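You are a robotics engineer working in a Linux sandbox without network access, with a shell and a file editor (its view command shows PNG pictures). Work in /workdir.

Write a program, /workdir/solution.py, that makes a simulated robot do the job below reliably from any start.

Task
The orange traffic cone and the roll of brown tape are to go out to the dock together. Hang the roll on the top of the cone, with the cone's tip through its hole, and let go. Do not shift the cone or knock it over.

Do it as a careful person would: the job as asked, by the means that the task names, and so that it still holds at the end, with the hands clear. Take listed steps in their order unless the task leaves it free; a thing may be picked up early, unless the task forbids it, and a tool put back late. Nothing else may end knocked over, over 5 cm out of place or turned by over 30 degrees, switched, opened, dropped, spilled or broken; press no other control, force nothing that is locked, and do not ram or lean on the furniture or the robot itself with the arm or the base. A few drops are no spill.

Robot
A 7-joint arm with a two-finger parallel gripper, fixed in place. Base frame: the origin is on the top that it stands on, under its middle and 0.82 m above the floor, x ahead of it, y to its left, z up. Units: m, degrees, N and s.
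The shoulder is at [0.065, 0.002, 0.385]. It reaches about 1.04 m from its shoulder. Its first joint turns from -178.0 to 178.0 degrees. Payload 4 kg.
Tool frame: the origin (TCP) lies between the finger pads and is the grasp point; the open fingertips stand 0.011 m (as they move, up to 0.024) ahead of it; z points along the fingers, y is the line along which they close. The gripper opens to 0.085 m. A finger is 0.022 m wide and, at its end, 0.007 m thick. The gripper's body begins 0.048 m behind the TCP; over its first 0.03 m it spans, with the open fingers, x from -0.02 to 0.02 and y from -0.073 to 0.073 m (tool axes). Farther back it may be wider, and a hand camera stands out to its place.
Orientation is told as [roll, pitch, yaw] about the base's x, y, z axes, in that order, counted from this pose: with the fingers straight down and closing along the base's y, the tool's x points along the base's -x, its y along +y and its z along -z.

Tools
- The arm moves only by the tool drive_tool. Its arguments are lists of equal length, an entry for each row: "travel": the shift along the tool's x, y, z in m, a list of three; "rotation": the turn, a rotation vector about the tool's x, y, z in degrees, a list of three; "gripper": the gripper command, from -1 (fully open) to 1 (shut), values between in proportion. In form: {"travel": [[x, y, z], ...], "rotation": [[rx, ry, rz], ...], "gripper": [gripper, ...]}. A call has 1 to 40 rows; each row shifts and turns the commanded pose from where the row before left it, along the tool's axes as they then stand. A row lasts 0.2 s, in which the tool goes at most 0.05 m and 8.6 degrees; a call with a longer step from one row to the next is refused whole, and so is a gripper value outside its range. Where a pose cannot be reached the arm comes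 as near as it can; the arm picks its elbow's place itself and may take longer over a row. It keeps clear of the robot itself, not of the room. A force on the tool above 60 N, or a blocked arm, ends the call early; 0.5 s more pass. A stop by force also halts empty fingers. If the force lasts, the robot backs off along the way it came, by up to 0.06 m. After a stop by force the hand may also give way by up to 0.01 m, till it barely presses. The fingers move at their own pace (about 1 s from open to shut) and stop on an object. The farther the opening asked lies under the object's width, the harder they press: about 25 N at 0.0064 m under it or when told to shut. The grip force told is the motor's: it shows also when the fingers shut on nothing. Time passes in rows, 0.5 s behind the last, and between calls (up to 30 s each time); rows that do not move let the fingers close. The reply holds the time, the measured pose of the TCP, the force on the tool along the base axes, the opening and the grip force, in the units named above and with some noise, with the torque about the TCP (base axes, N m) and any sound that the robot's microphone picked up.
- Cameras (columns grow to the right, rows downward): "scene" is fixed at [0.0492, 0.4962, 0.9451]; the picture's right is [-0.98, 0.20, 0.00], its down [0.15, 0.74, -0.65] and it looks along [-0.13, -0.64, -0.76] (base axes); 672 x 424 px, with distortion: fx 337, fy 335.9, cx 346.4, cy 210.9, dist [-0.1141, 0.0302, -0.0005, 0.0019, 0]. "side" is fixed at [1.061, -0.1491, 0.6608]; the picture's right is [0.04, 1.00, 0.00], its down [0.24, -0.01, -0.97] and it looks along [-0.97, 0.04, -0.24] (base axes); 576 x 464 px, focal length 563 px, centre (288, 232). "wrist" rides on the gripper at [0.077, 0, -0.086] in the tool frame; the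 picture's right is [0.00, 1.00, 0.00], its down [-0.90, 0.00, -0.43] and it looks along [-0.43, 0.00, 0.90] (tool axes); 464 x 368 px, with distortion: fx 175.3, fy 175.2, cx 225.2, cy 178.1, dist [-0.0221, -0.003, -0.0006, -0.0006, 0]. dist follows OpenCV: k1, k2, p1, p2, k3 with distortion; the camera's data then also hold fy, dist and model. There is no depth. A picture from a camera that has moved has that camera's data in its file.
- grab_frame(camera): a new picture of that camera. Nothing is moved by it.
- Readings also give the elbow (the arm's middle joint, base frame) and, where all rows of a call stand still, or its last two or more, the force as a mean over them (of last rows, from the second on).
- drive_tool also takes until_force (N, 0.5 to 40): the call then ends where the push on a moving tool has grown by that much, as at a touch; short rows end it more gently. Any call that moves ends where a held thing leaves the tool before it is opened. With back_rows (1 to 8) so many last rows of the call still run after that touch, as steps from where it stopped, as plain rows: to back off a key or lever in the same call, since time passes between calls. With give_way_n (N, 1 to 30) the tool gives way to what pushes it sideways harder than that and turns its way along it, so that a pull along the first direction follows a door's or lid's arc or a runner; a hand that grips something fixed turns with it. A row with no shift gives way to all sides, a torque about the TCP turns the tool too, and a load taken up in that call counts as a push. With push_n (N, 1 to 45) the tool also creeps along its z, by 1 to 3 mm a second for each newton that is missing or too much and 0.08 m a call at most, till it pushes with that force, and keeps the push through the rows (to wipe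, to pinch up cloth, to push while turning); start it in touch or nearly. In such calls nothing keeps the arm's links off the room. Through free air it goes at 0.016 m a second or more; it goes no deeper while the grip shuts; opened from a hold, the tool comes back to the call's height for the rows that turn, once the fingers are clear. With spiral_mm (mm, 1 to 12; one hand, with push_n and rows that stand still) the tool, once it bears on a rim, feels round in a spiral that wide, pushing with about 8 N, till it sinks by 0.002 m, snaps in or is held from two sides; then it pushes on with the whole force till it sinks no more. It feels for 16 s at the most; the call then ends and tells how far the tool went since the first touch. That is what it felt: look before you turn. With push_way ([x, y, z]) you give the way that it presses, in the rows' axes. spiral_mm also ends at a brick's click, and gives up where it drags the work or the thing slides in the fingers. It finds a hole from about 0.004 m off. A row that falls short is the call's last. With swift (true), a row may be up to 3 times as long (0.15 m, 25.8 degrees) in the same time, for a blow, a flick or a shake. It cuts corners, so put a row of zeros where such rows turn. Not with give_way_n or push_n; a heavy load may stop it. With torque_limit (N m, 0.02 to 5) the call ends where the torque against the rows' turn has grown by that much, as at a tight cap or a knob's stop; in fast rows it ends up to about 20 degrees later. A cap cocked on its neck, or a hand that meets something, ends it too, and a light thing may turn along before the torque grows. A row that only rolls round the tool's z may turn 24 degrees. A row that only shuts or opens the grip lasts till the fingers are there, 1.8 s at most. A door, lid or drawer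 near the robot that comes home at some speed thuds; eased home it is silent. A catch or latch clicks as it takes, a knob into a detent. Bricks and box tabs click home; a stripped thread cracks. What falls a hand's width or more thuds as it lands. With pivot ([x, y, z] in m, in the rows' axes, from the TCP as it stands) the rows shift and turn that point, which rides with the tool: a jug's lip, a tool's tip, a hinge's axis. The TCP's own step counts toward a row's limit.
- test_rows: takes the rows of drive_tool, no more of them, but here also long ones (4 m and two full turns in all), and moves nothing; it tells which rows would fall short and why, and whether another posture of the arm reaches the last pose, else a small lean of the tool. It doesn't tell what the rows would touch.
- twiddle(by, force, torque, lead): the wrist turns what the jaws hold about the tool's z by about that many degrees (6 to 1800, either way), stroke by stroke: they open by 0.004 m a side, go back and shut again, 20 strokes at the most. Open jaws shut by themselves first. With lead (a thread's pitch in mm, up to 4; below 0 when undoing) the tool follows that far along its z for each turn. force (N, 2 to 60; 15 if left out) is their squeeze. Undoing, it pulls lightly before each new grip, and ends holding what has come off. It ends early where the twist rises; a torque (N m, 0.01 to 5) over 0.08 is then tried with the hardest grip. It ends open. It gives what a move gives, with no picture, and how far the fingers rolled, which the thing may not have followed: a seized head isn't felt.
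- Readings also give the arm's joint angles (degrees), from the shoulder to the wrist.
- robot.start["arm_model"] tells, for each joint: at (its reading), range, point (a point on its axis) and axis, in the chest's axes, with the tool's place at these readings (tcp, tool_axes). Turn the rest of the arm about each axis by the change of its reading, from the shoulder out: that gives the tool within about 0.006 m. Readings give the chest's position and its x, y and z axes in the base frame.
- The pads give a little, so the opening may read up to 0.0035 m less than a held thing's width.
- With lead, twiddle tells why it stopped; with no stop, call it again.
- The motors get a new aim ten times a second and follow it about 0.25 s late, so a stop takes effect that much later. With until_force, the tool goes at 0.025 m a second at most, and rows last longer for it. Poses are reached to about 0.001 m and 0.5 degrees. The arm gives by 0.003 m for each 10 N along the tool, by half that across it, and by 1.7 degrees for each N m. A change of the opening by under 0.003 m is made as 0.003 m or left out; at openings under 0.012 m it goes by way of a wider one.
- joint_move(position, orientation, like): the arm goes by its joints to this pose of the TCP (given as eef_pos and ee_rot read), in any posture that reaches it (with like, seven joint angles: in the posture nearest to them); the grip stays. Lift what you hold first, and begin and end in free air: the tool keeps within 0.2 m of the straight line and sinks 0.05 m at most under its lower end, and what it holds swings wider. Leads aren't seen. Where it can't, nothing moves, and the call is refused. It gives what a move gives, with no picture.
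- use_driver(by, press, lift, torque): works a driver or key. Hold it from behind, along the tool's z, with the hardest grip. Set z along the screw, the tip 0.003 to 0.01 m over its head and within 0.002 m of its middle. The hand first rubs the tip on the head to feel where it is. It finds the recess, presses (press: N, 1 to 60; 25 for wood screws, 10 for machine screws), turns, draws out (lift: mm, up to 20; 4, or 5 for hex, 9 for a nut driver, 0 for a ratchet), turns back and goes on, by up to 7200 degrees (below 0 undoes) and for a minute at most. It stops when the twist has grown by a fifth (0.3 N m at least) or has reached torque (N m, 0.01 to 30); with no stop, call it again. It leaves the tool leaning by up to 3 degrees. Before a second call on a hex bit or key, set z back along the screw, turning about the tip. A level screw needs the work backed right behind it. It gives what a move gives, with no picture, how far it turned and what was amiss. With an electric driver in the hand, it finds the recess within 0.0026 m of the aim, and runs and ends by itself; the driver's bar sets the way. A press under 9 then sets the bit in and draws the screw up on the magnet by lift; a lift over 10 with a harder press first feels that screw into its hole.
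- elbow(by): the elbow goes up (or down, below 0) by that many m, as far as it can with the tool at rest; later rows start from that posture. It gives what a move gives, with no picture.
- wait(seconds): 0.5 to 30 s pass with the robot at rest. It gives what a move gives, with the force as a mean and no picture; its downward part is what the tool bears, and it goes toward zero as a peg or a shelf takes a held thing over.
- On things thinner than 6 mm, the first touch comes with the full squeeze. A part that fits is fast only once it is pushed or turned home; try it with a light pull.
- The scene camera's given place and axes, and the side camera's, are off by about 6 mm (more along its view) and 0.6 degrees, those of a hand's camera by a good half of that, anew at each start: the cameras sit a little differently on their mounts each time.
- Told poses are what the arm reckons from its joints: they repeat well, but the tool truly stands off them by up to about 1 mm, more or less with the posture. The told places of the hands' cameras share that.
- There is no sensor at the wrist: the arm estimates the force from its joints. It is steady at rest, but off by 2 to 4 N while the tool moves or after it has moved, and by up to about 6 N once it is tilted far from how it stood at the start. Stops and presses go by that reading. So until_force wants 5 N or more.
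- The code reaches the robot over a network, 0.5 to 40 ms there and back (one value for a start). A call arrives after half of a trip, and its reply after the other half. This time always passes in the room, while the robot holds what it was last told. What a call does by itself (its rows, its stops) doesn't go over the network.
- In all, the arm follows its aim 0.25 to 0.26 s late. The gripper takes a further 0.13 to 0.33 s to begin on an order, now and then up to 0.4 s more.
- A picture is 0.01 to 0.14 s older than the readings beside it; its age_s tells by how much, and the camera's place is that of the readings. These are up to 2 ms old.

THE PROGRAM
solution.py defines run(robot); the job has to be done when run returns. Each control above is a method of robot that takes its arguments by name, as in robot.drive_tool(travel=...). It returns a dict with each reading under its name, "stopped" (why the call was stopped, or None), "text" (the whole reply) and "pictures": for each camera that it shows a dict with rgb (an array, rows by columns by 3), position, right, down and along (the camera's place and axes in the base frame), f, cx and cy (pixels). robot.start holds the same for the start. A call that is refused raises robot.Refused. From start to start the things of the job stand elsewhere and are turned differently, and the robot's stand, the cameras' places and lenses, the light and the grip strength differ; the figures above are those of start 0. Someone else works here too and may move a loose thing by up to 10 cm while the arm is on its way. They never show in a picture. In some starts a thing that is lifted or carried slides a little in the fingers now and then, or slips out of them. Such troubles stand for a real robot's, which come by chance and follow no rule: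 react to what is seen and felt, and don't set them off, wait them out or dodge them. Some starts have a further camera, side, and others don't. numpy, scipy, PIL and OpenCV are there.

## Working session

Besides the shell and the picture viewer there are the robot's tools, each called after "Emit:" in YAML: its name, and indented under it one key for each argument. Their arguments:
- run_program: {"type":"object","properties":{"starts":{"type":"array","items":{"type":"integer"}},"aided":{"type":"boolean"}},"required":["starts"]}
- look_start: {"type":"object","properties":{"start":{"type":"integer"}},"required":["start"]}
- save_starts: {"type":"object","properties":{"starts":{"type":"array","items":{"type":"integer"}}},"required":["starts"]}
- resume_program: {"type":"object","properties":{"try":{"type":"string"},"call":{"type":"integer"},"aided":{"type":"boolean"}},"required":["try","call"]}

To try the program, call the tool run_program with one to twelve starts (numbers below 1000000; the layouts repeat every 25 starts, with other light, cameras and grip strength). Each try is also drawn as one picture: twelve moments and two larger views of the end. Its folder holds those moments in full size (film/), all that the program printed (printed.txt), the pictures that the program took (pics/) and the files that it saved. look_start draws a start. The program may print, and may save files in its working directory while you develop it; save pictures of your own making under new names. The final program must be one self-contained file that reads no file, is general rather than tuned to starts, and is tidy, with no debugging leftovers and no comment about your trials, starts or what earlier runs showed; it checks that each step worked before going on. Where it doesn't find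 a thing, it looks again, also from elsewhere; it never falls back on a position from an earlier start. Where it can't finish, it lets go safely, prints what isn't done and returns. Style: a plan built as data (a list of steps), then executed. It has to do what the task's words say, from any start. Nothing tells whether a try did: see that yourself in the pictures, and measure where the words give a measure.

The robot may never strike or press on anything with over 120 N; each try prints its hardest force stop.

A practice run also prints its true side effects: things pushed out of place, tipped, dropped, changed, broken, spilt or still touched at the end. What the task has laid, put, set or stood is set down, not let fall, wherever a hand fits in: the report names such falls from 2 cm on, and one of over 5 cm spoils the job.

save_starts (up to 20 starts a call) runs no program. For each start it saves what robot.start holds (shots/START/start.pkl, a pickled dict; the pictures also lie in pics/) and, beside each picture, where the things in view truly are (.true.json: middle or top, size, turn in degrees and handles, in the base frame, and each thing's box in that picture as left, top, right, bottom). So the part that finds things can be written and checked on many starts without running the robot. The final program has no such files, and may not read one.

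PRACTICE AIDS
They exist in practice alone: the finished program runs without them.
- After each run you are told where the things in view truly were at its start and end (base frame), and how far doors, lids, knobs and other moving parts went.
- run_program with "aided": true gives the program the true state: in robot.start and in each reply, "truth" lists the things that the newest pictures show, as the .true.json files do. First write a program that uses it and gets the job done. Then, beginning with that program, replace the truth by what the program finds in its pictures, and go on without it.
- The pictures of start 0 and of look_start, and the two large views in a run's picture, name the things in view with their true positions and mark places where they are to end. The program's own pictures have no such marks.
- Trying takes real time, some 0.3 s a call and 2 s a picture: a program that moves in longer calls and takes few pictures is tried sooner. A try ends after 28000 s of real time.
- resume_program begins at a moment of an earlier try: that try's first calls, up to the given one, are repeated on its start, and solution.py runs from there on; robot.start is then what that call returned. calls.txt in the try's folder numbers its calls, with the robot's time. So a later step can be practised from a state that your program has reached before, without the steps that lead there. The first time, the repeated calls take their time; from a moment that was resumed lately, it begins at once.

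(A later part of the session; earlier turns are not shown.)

Emit:
run_program:
  starts: [124,125,126,127,128,129,130,131,132,133,134,135]

```text
start 124: the program ran to its end; ended at 65 s after 49 calls; force stops 0; side effects: none; picture: runs/039_start124/film.png
truly, at the start (base frame, m): tape roll middle [0.741, 0.131, 0.024], turned -69.0 degrees; traffic cone middle [0.281, 0.093, 0.23], turned 99.0 degrees
truly, at the end (base frame, m): tape roll middle [0.279, 0.095, 0.43], turned -86.0 degrees; traffic cone middle [0.281, 0.093, 0.23], turned 99.0 degrees
Done: the roll hangs on the cone.

start 125: the program ran to its end; ended at 170 s after 98 calls; force stops 0; side effects: none; picture: runs/039_start125/film.png
truly, at the start (base frame, m): tape roll middle [0.036, 0.255, 0.024], turned 81.0 degrees; traffic cone middle [0.131, -0.396, 0.23], turned 1.0 degrees
truly, at the end (base frame, m): tape roll middle [0.129, -0.396, 0.43], turned 171.0 degrees; traffic cone middle [0.131, -0.396, 0.23], turned 1.0 degrees
straddle its wall: the roll has moved
free the roll: no clear way to the roll is known
a move was refused: it found no way there; nothing moved
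Done: the roll hangs on the cone.

start 126: the program ran to its end; ended at 65 s after 48 calls; force stops 0; side effects: none; picture: runs/039_start126/film.png
truly, at the start (base frame, m): tape roll middle [0.705, 0.32, 0.024], turned 87.0 degrees; traffic cone middle [0.353, -0.006, 0.23], turned -176.0 degrees
truly, at the end (base frame, m): tape roll middle [0.351, -0.007, 0.43], turned 71.0 degrees; traffic cone middle [0.353, -0.006, 0.23], turned -176.0 degrees
Done: the roll hangs on the cone.

start 127: the program ran to its end; ended at 69 s after 50 calls; force stops 0; side effects: none; picture: runs/039_start127/film.png
truly, at the start (base frame, m): tape roll middle [0.677, 0.129, 0.024], turned 175.0 degrees; traffic cone middle [0.329, 0.021, 0.23], turned 147.0 degrees
truly, at the end (base frame, m): tape roll middle [0.327, 0.022, 0.429], turned -166.0 degrees; traffic cone middle [0.329, 0.021, 0.23], turned 147.0 degrees
Done: the roll hangs on the cone.

start 128: the program ran to its end; ended at 278 s after 167 calls; force stops 0; side effects: table tape tipped; picture: runs/039_start128/film.png
truly, at the start (base frame, m): tape roll middle [0.677, 0.156, 0.024], turned 3.0 degrees; traffic cone middle [0.374, -0.002, 0.23], turned -179.0 degrees
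truly, at the end (base frame, m): tape roll middle [0.375, -0.004, 0.43], turned 79.0 degrees; traffic cone middle [0.374, -0.002, 0.23], turned -179.0 degrees
straddle its wall: the roll has moved
carry the roll to the cone: the roll slipped out of the fingers
thread the tip through the hole: the roll slipped out of the fingers
check the result: the roll is not on the cone
lift the roll: the roll slipped out of the fingers
Done: the roll hangs on the cone.

start 129: the program ran to its end; ended at 74 s after 50 calls; force stops 0; side effects: none; picture: runs/039_start129/film.png
truly, at the start (base frame, m): tape roll middle [-0.004, -0.366, 0.024], turned 64.0 degrees; traffic cone middle [0.317, 0.167, 0.23], turned 40.0 degrees
truly, at the end (base frame, m): tape roll middle [0.318, 0.164, 0.431], turned 12.0 degrees; traffic cone middle [0.317, 0.167, 0.23], turned 40.0 degrees
Done: the roll hangs on the cone.

start 130: the program ran to its end; ended at 82 s after 57 calls; force stops 0; side effects: none; picture: runs/039_start130/film.png
truly, at the start (base frame, m): tape roll middle [0.73, 0.12, 0.024], turned 22.0 degrees; traffic cone middle [0.306, 0.017, 0.23], turned -65.0 degrees
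truly, at the end (base frame, m): tape roll middle [0.306, 0.015, 0.43], turned 87.0 degrees; traffic cone middle [0.306, 0.017, 0.23], turned -65.0 degrees
straddle its wall: the roll has moved
Done: the roll hangs on the cone.

start 131: the program ran to its end; ended at 85 s after 54 calls; force stops 0; side effects: none; picture: runs/039_start131/film.png
truly, at the start (base frame, m): tape roll middle [0.557, -0.461, 0.024], turned -64.0 degrees; traffic cone middle [0.407, -0.161, 0.23], turned 135.0 degrees
truly, at the end (base frame, m): tape roll middle [0.406, -0.162, 0.43], turned -56.0 degrees; traffic cone middle [0.407, -0.161, 0.23], turned 135.0 degrees
straddle its wall: the roll has moved
Done: the roll hangs on the cone.

start 132: the program ran to its end; ended at 147 s after 103 calls; force stops 0; side effects: none; picture: runs/039_start132/film.png
truly, at the start (base frame, m): tape roll middle [0.729, 0.052, 0.024], turned -37.0 degrees; traffic cone middle [0.436, 0.107, 0.23], turned -84.0 degrees
truly, at the end (base frame, m): tape roll middle [0.434, 0.108, 0.43], turned -19.0 degrees; traffic cone middle [0.436, 0.107, 0.23], turned -84.0 degrees
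carry the roll to the cone: the roll slipped out of the fingers
carry the roll to the cone: the roll slipped out of the fingers
Done: the roll hangs on the cone.

start 133: the program ran to its end; ended at 57 s after 45 calls; force stops 0; side effects: none; picture: runs/039_start133/film.png
truly, at the start (base frame, m): tape roll middle [0.751, 0.138, 0.024], turned 127.0 degrees; traffic cone middle [0.408, 0.057, 0.23], turned -136.0 degrees
truly, at the end (base frame, m): tape roll middle [0.409, 0.055, 0.429], turned -160.0 degrees; traffic cone middle [0.408, 0.057, 0.23], turned -136.0 degrees
Done: the roll hangs on the cone.

start 134: the program ran to its end; ended at 63 s after 47 calls; force stops 0; side effects: none; picture: runs/039_start134/film.png
truly, at the start (base frame, m): tape roll middle [0.688, 0.095, 0.024], turned -156.0 degrees; traffic cone middle [0.332, 0.04, 0.23], turned 118.0 degrees
truly, at the end (base frame, m): tape roll middle [0.33, 0.042, 0.43], turned -88.0 degrees; traffic cone middle [0.332, 0.04, 0.23], turned 118.0 degrees
Done: the roll hangs on the cone.

start 135: the program ran to its end; ended at 73 s after 51 calls; force stops 0; side effects: none; picture: runs/039_start135/film.png
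truly, at the start (base frame, m): tape roll middle [0.704, 0.195, 0.024], turned 44.0 degrees; traffic cone middle [0.319, 0.12, 0.23], turned -108.0 degrees
truly, at the end (base frame, m): tape roll middle [0.321, 0.119, 0.43], turned 18.0 degrees; traffic cone middle [0.319, 0.12, 0.23], turned -108.0 degrees
Done: the roll hangs on the cone.
```

```bash
cd /workdir; ls -la solution.py; wc solution.py; ls runs | tail -15; cat runs/039_start128/printed.txt | head -50
```

```text
-rw-r--r-- 1 agent agent 71359 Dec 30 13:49 solution.py
 1382  8267 71359 solution.py
038_start210
038_start220
038_start221
039_start124
039_start125
039_start126
039_start127
039_start128
039_start129
039_start130
039_start131
039_start132
039_start133
039_start134
039_start135
straddle its wall: the roll has moved
carry the roll to the cone: the roll slipped out of the fingers
thread the tip through the hole: the roll slipped out of the fingers
check the result: the roll is not on the cone
lift the roll: the roll slipped out of the fingers
Done: the roll hangs on the cone.
```

View /workdir/runs/039_start128/film.png

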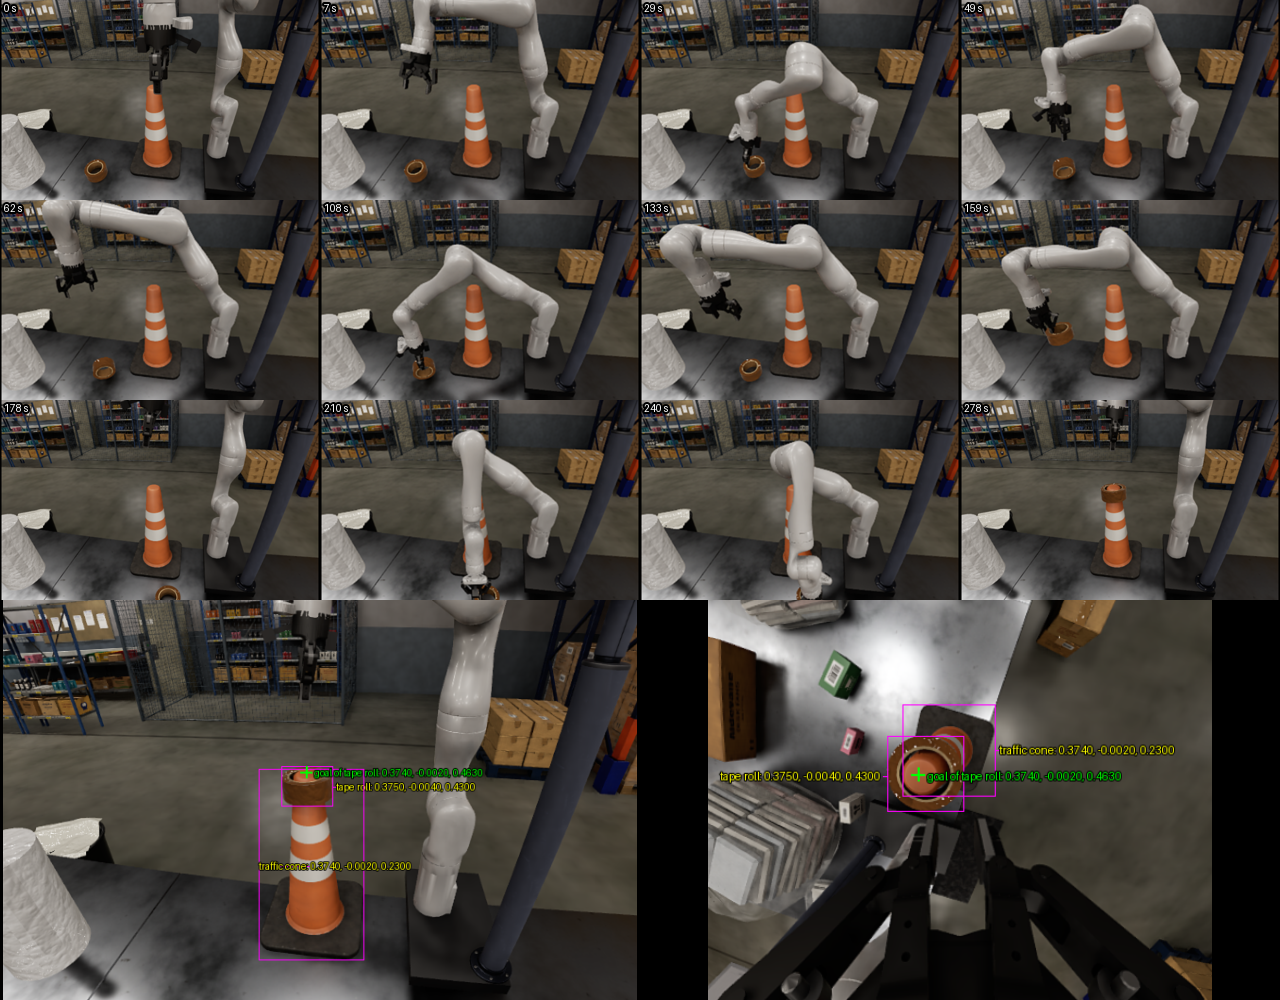

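Emit:
run_program:
  starts: [136,137,138,139,140,141,142,143,144,145,146,147]

```text
start 136: the program ran to its end; ended at 81 s after 60 calls; force stops 0; side effects: none; picture: runs/040_start136/film.png
truly, at the start (base frame, m): tape roll middle [0.309, 0.643, 0.024], turned -119.0 degrees; traffic cone middle [0.223, 0.215, 0.23], turned -103.0 degrees
truly, at the end (base frame, m): tape roll middle [0.224, 0.212, 0.43], turned -103.0 degrees; traffic cone middle [0.223, 0.215, 0.23], turned -103.0 degrees
thread the tip through the hole: the roll caught on the tip
Done: the roll hangs on the cone.

start 137: the program ran to its end; ended at 77 s after 56 calls; force stops 0; side effects: none; picture: runs/040_start137/film.png
truly, at the start (base frame, m): tape roll middle [0.87, 0.104, 0.024], turned -133.0 degrees; traffic cone middle [0.535, 0.126, 0.23], turned -170.0 degrees
truly, at the end (base frame, m): tape roll middle [0.536, 0.124, 0.428], turned -104.0 degrees; traffic cone middle [0.535, 0.126, 0.23], turned -170.0 degrees
Done: the roll hangs on the cone.

start 138: the program ran to its end; ended at 96 s after 64 calls; force stops 0; side effects: none; picture: runs/040_start138/film.png
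truly, at the start (base frame, m): tape roll middle [0.054, -0.286, 0.024], turned 69.0 degrees; traffic cone middle [0.417, 0.311, 0.23], turned 110.0 degrees
truly, at the end (base frame, m): tape roll middle [0.416, 0.31, 0.43], turned -53.0 degrees; traffic cone middle [0.417, 0.311, 0.23], turned 110.0 degrees
straddle its wall: the roll has moved
Done: the roll hangs on the cone.

start 139: the program ran to its end; ended at 211 s after 139 calls; force stops 0; side effects: none; picture: runs/040_start139/film.png
truly, at the start (base frame, m): tape roll middle [0.784, 0.219, 0.024], turned -169.0 degrees; traffic cone middle [0.349, 0.033, 0.23], turned -54.0 degrees
truly, at the end (base frame, m): tape roll middle [0.346, 0.033, 0.431], turned -101.0 degrees; traffic cone middle [0.349, 0.033, 0.23], turned -54.0 degrees
lift the roll: the roll has slid in the fingers
lift the roll: the roll has slid in the fingers
carry the roll to the cone: the roll slipped out of the fingers
Done: the roll hangs on the cone.

start 140: the program ran to its end; ended at 160 s after 102 calls; force stops 0; side effects: none; picture: runs/040_start140/film.png
truly, at the start (base frame, m): tape roll middle [0.894, 0.09, 0.024], turned 25.0 degrees; traffic cone middle [0.503, 0.128, 0.23], turned -98.0 degrees
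truly, at the end (base frame, m): tape roll middle [0.501, 0.126, 0.43], turned -35.0 degrees; traffic cone middle [0.503, 0.128, 0.23], turned -98.0 degrees
straddle its wall: the roll is not where it was
lift the roll: the roll has slid in the fingers
Done: the roll hangs on the cone.

start 141: the program ran to its end; ended at 60 s after 47 calls; force stops 0; side effects: none; picture: runs/040_start141/film.png
truly, at the start (base frame, m): tape roll middle [0.619, 0.176, 0.024], turned 91.0 degrees; traffic cone middle [0.277, 0.17, 0.23], turned 93.0 degrees
truly, at the end (base frame, m): tape roll middle [0.274, 0.17, 0.431], turned 91.0 degrees; traffic cone middle [0.277, 0.17, 0.23], turned 93.0 degrees
Done: the roll hangs on the cone.

start 142: the program ran to its end; ended at 61 s after 47 calls; force stops 0; side effects: none; picture: runs/040_start142/film.png
truly, at the start (base frame, m): tape roll middle [0.845, 0.083, 0.024], turned 34.0 degrees; traffic cone middle [0.388, 0.018, 0.23], turned -20.0 degrees
truly, at the end (base frame, m): tape roll middle [0.389, 0.015, 0.429], turned 70.0 degrees; traffic cone middle [0.388, 0.018, 0.23], turned -20.0 degrees
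Done: the roll hangs on the cone.

start 143: the program ran to its end; ended at 102 s after 69 calls; force stops 0; side effects: none; picture: runs/040_start143/film.png
truly, at the start (base frame, m): tape roll middle [0.753, 0.252, 0.024], turned 116.0 degrees; traffic cone middle [0.431, 0.052, 0.23], turned -149.0 degrees
truly, at the end (base frame, m): tape roll middle [0.428, 0.053, 0.43], turned 106.0 degrees; traffic cone middle [0.431, 0.052, 0.23], turned -149.0 degrees
straddle its wall: the roll is not where it was
Done: the roll hangs on the cone.

start 144: the program ran to its end; ended at 62 s after 47 calls; force stops 0; side effects: none; picture: runs/040_start144/film.png
truly, at the start (base frame, m): tape roll middle [0.658, 0.049, 0.024], turned 147.0 degrees; traffic cone middle [0.321, 0.105, 0.23], turned 13.0 degrees
truly, at the end (base frame, m): tape roll middle [0.322, 0.102, 0.429], turned 98.0 degrees; traffic cone middle [0.321, 0.105, 0.23], turned 13.0 degrees
Done: the roll hangs on the cone.

start 145: the program ran to its end; ended at 62 s after 47 calls; force stops 0; side effects: none; picture: runs/040_start145/film.png
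truly, at the start (base frame, m): tape roll middle [0.71, 0.174, 0.024], turned -126.0 degrees; traffic cone middle [0.299, 0.098, 0.23], turned 13.0 degrees
truly, at the end (base frame, m): tape roll middle [0.298, 0.096, 0.429], turned -161.0 degrees; traffic cone middle [0.299, 0.098, 0.23], turned 13.0 degrees
Done: the roll hangs on the cone.

start 146: the program ran to its end; ended at 153 s after 103 calls; force stops 0; side effects: none; picture: runs/040_start146/film.png
truly, at the start (base frame, m): tape roll middle [0.686, 0.205, 0.024], turned -11.0 degrees; traffic cone middle [0.408, 0.058, 0.23], turned -12.0 degrees
truly, at the end (base frame, m): tape roll middle [0.406, 0.056, 0.431], turned 4.0 degrees; traffic cone middle [0.408, 0.058, 0.23], turned -12.0 degrees
straddle its wall: the roll has moved
carry the roll to the cone: the roll slipped out of the fingers
carry the roll to the cone: the roll slipped out of the fingers
Done: the roll hangs on the cone.

start 147: the program ran to its end; ended at 67 s after 50 calls; force stops 0; side effects: none; picture: runs/040_start147/film.png
truly, at the start (base frame, m): tape roll middle [0.636, 0.06, 0.024], turned 82.0 degrees; traffic cone middle [0.338, 0.04, 0.23], turned -46.0 degrees
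truly, at the end (base frame, m): tape roll middle [0.336, 0.042, 0.43], turned 163.0 degrees; traffic cone middle [0.338, 0.04, 0.23], turned -46.0 degrees
Done: the roll hangs on the cone.
```

```bash
cd /workdir; ls -la solution.py; python -m py_compile solution.py && echo compiles; grep -n -i -E "truth|open\(|DEV\b|imwrite|pickle" solution.py | head; python - <<'E'
from PIL import Image, ImageDraw
W=Image.new('RGB',(4*400,3*400))
for i,s in enumerate(range(136,148)):
    im=Image.open(f'runs/040_start{s}/film.png').convert('RGB')
    w,h=im.size
    c=im.crop((0,600,640,h)).resize((400,250))
    d=im.crop((700,600,1220,h)).resize((195,150))
    W.paste(c,((i%4)*400,(i//4)*400)); W.paste(d,((i%4)*400+100,(i//4)*400+250))
    ImageDraw.Draw(W).text(((i%4)*400+5,(i//4)*400+255),str(s),fill='white')
W.save('dev/ends_040.png')
E
```

```text
-rw-r--r-- 1 agent agent 71359 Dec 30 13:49 solution.py
compiles
```

View /workdir/dev/ends_040.png

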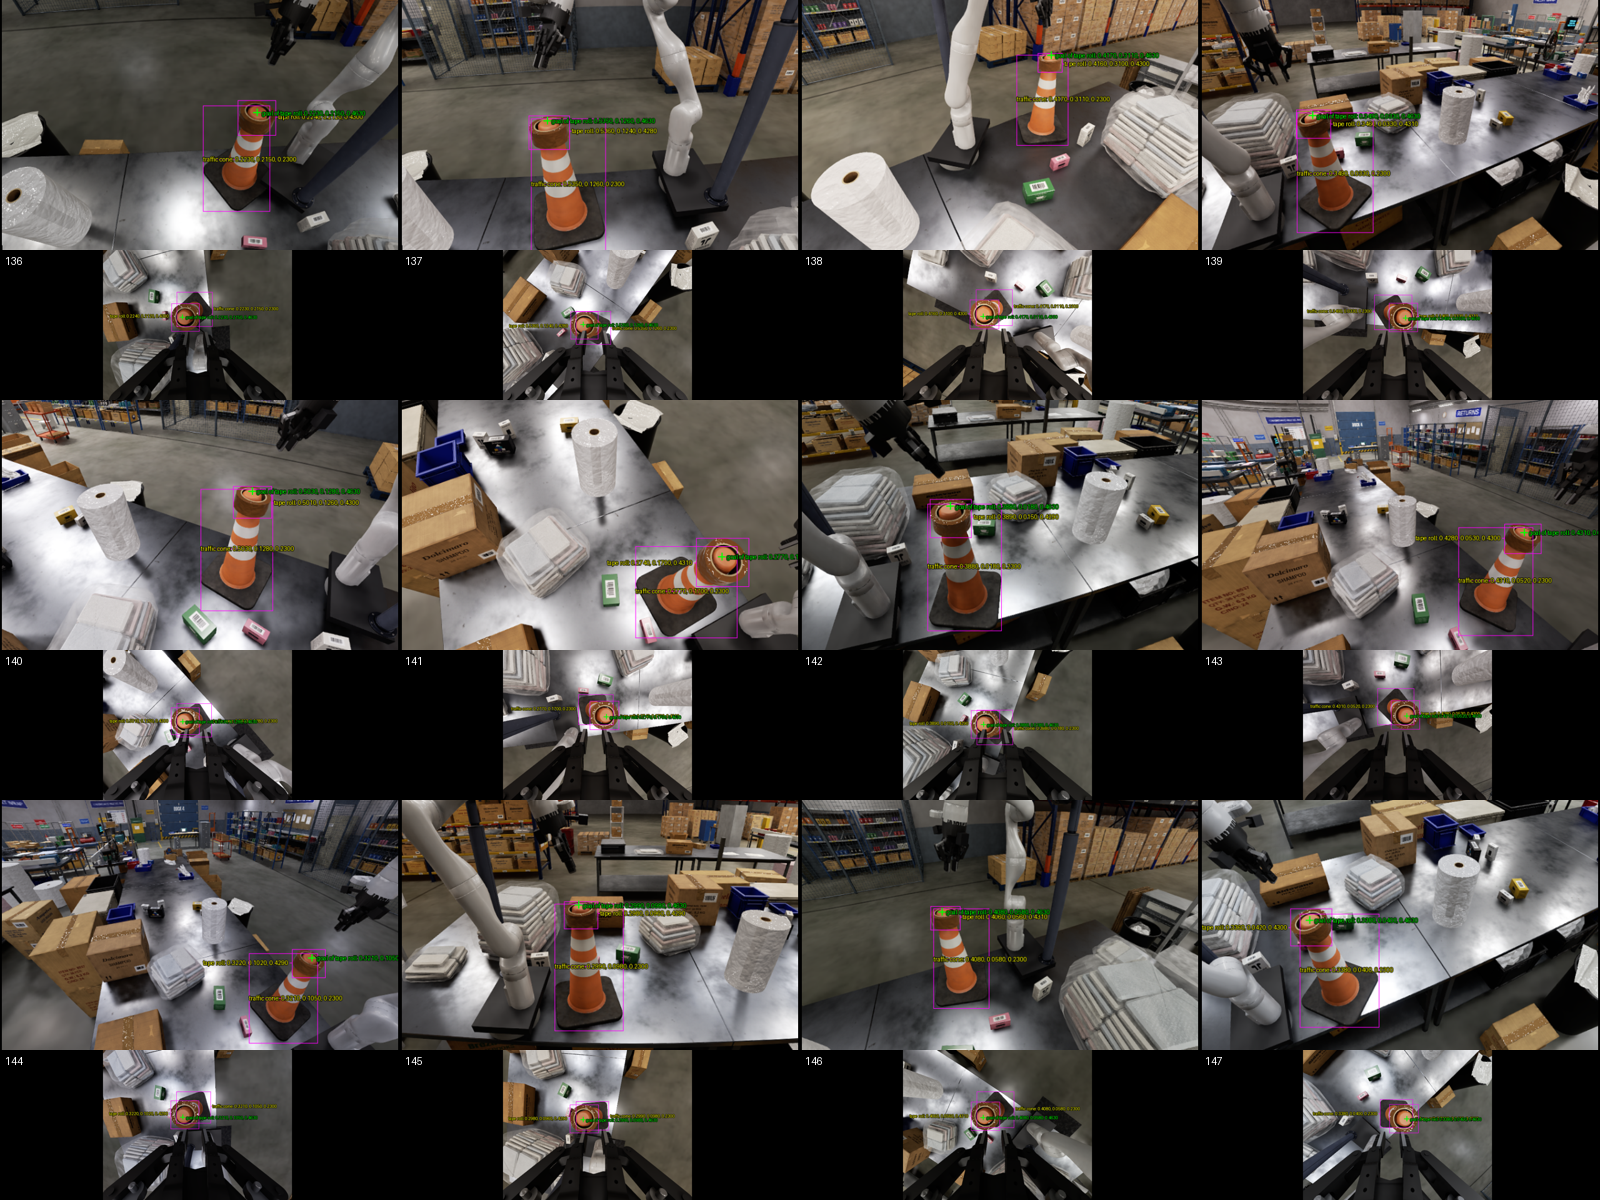

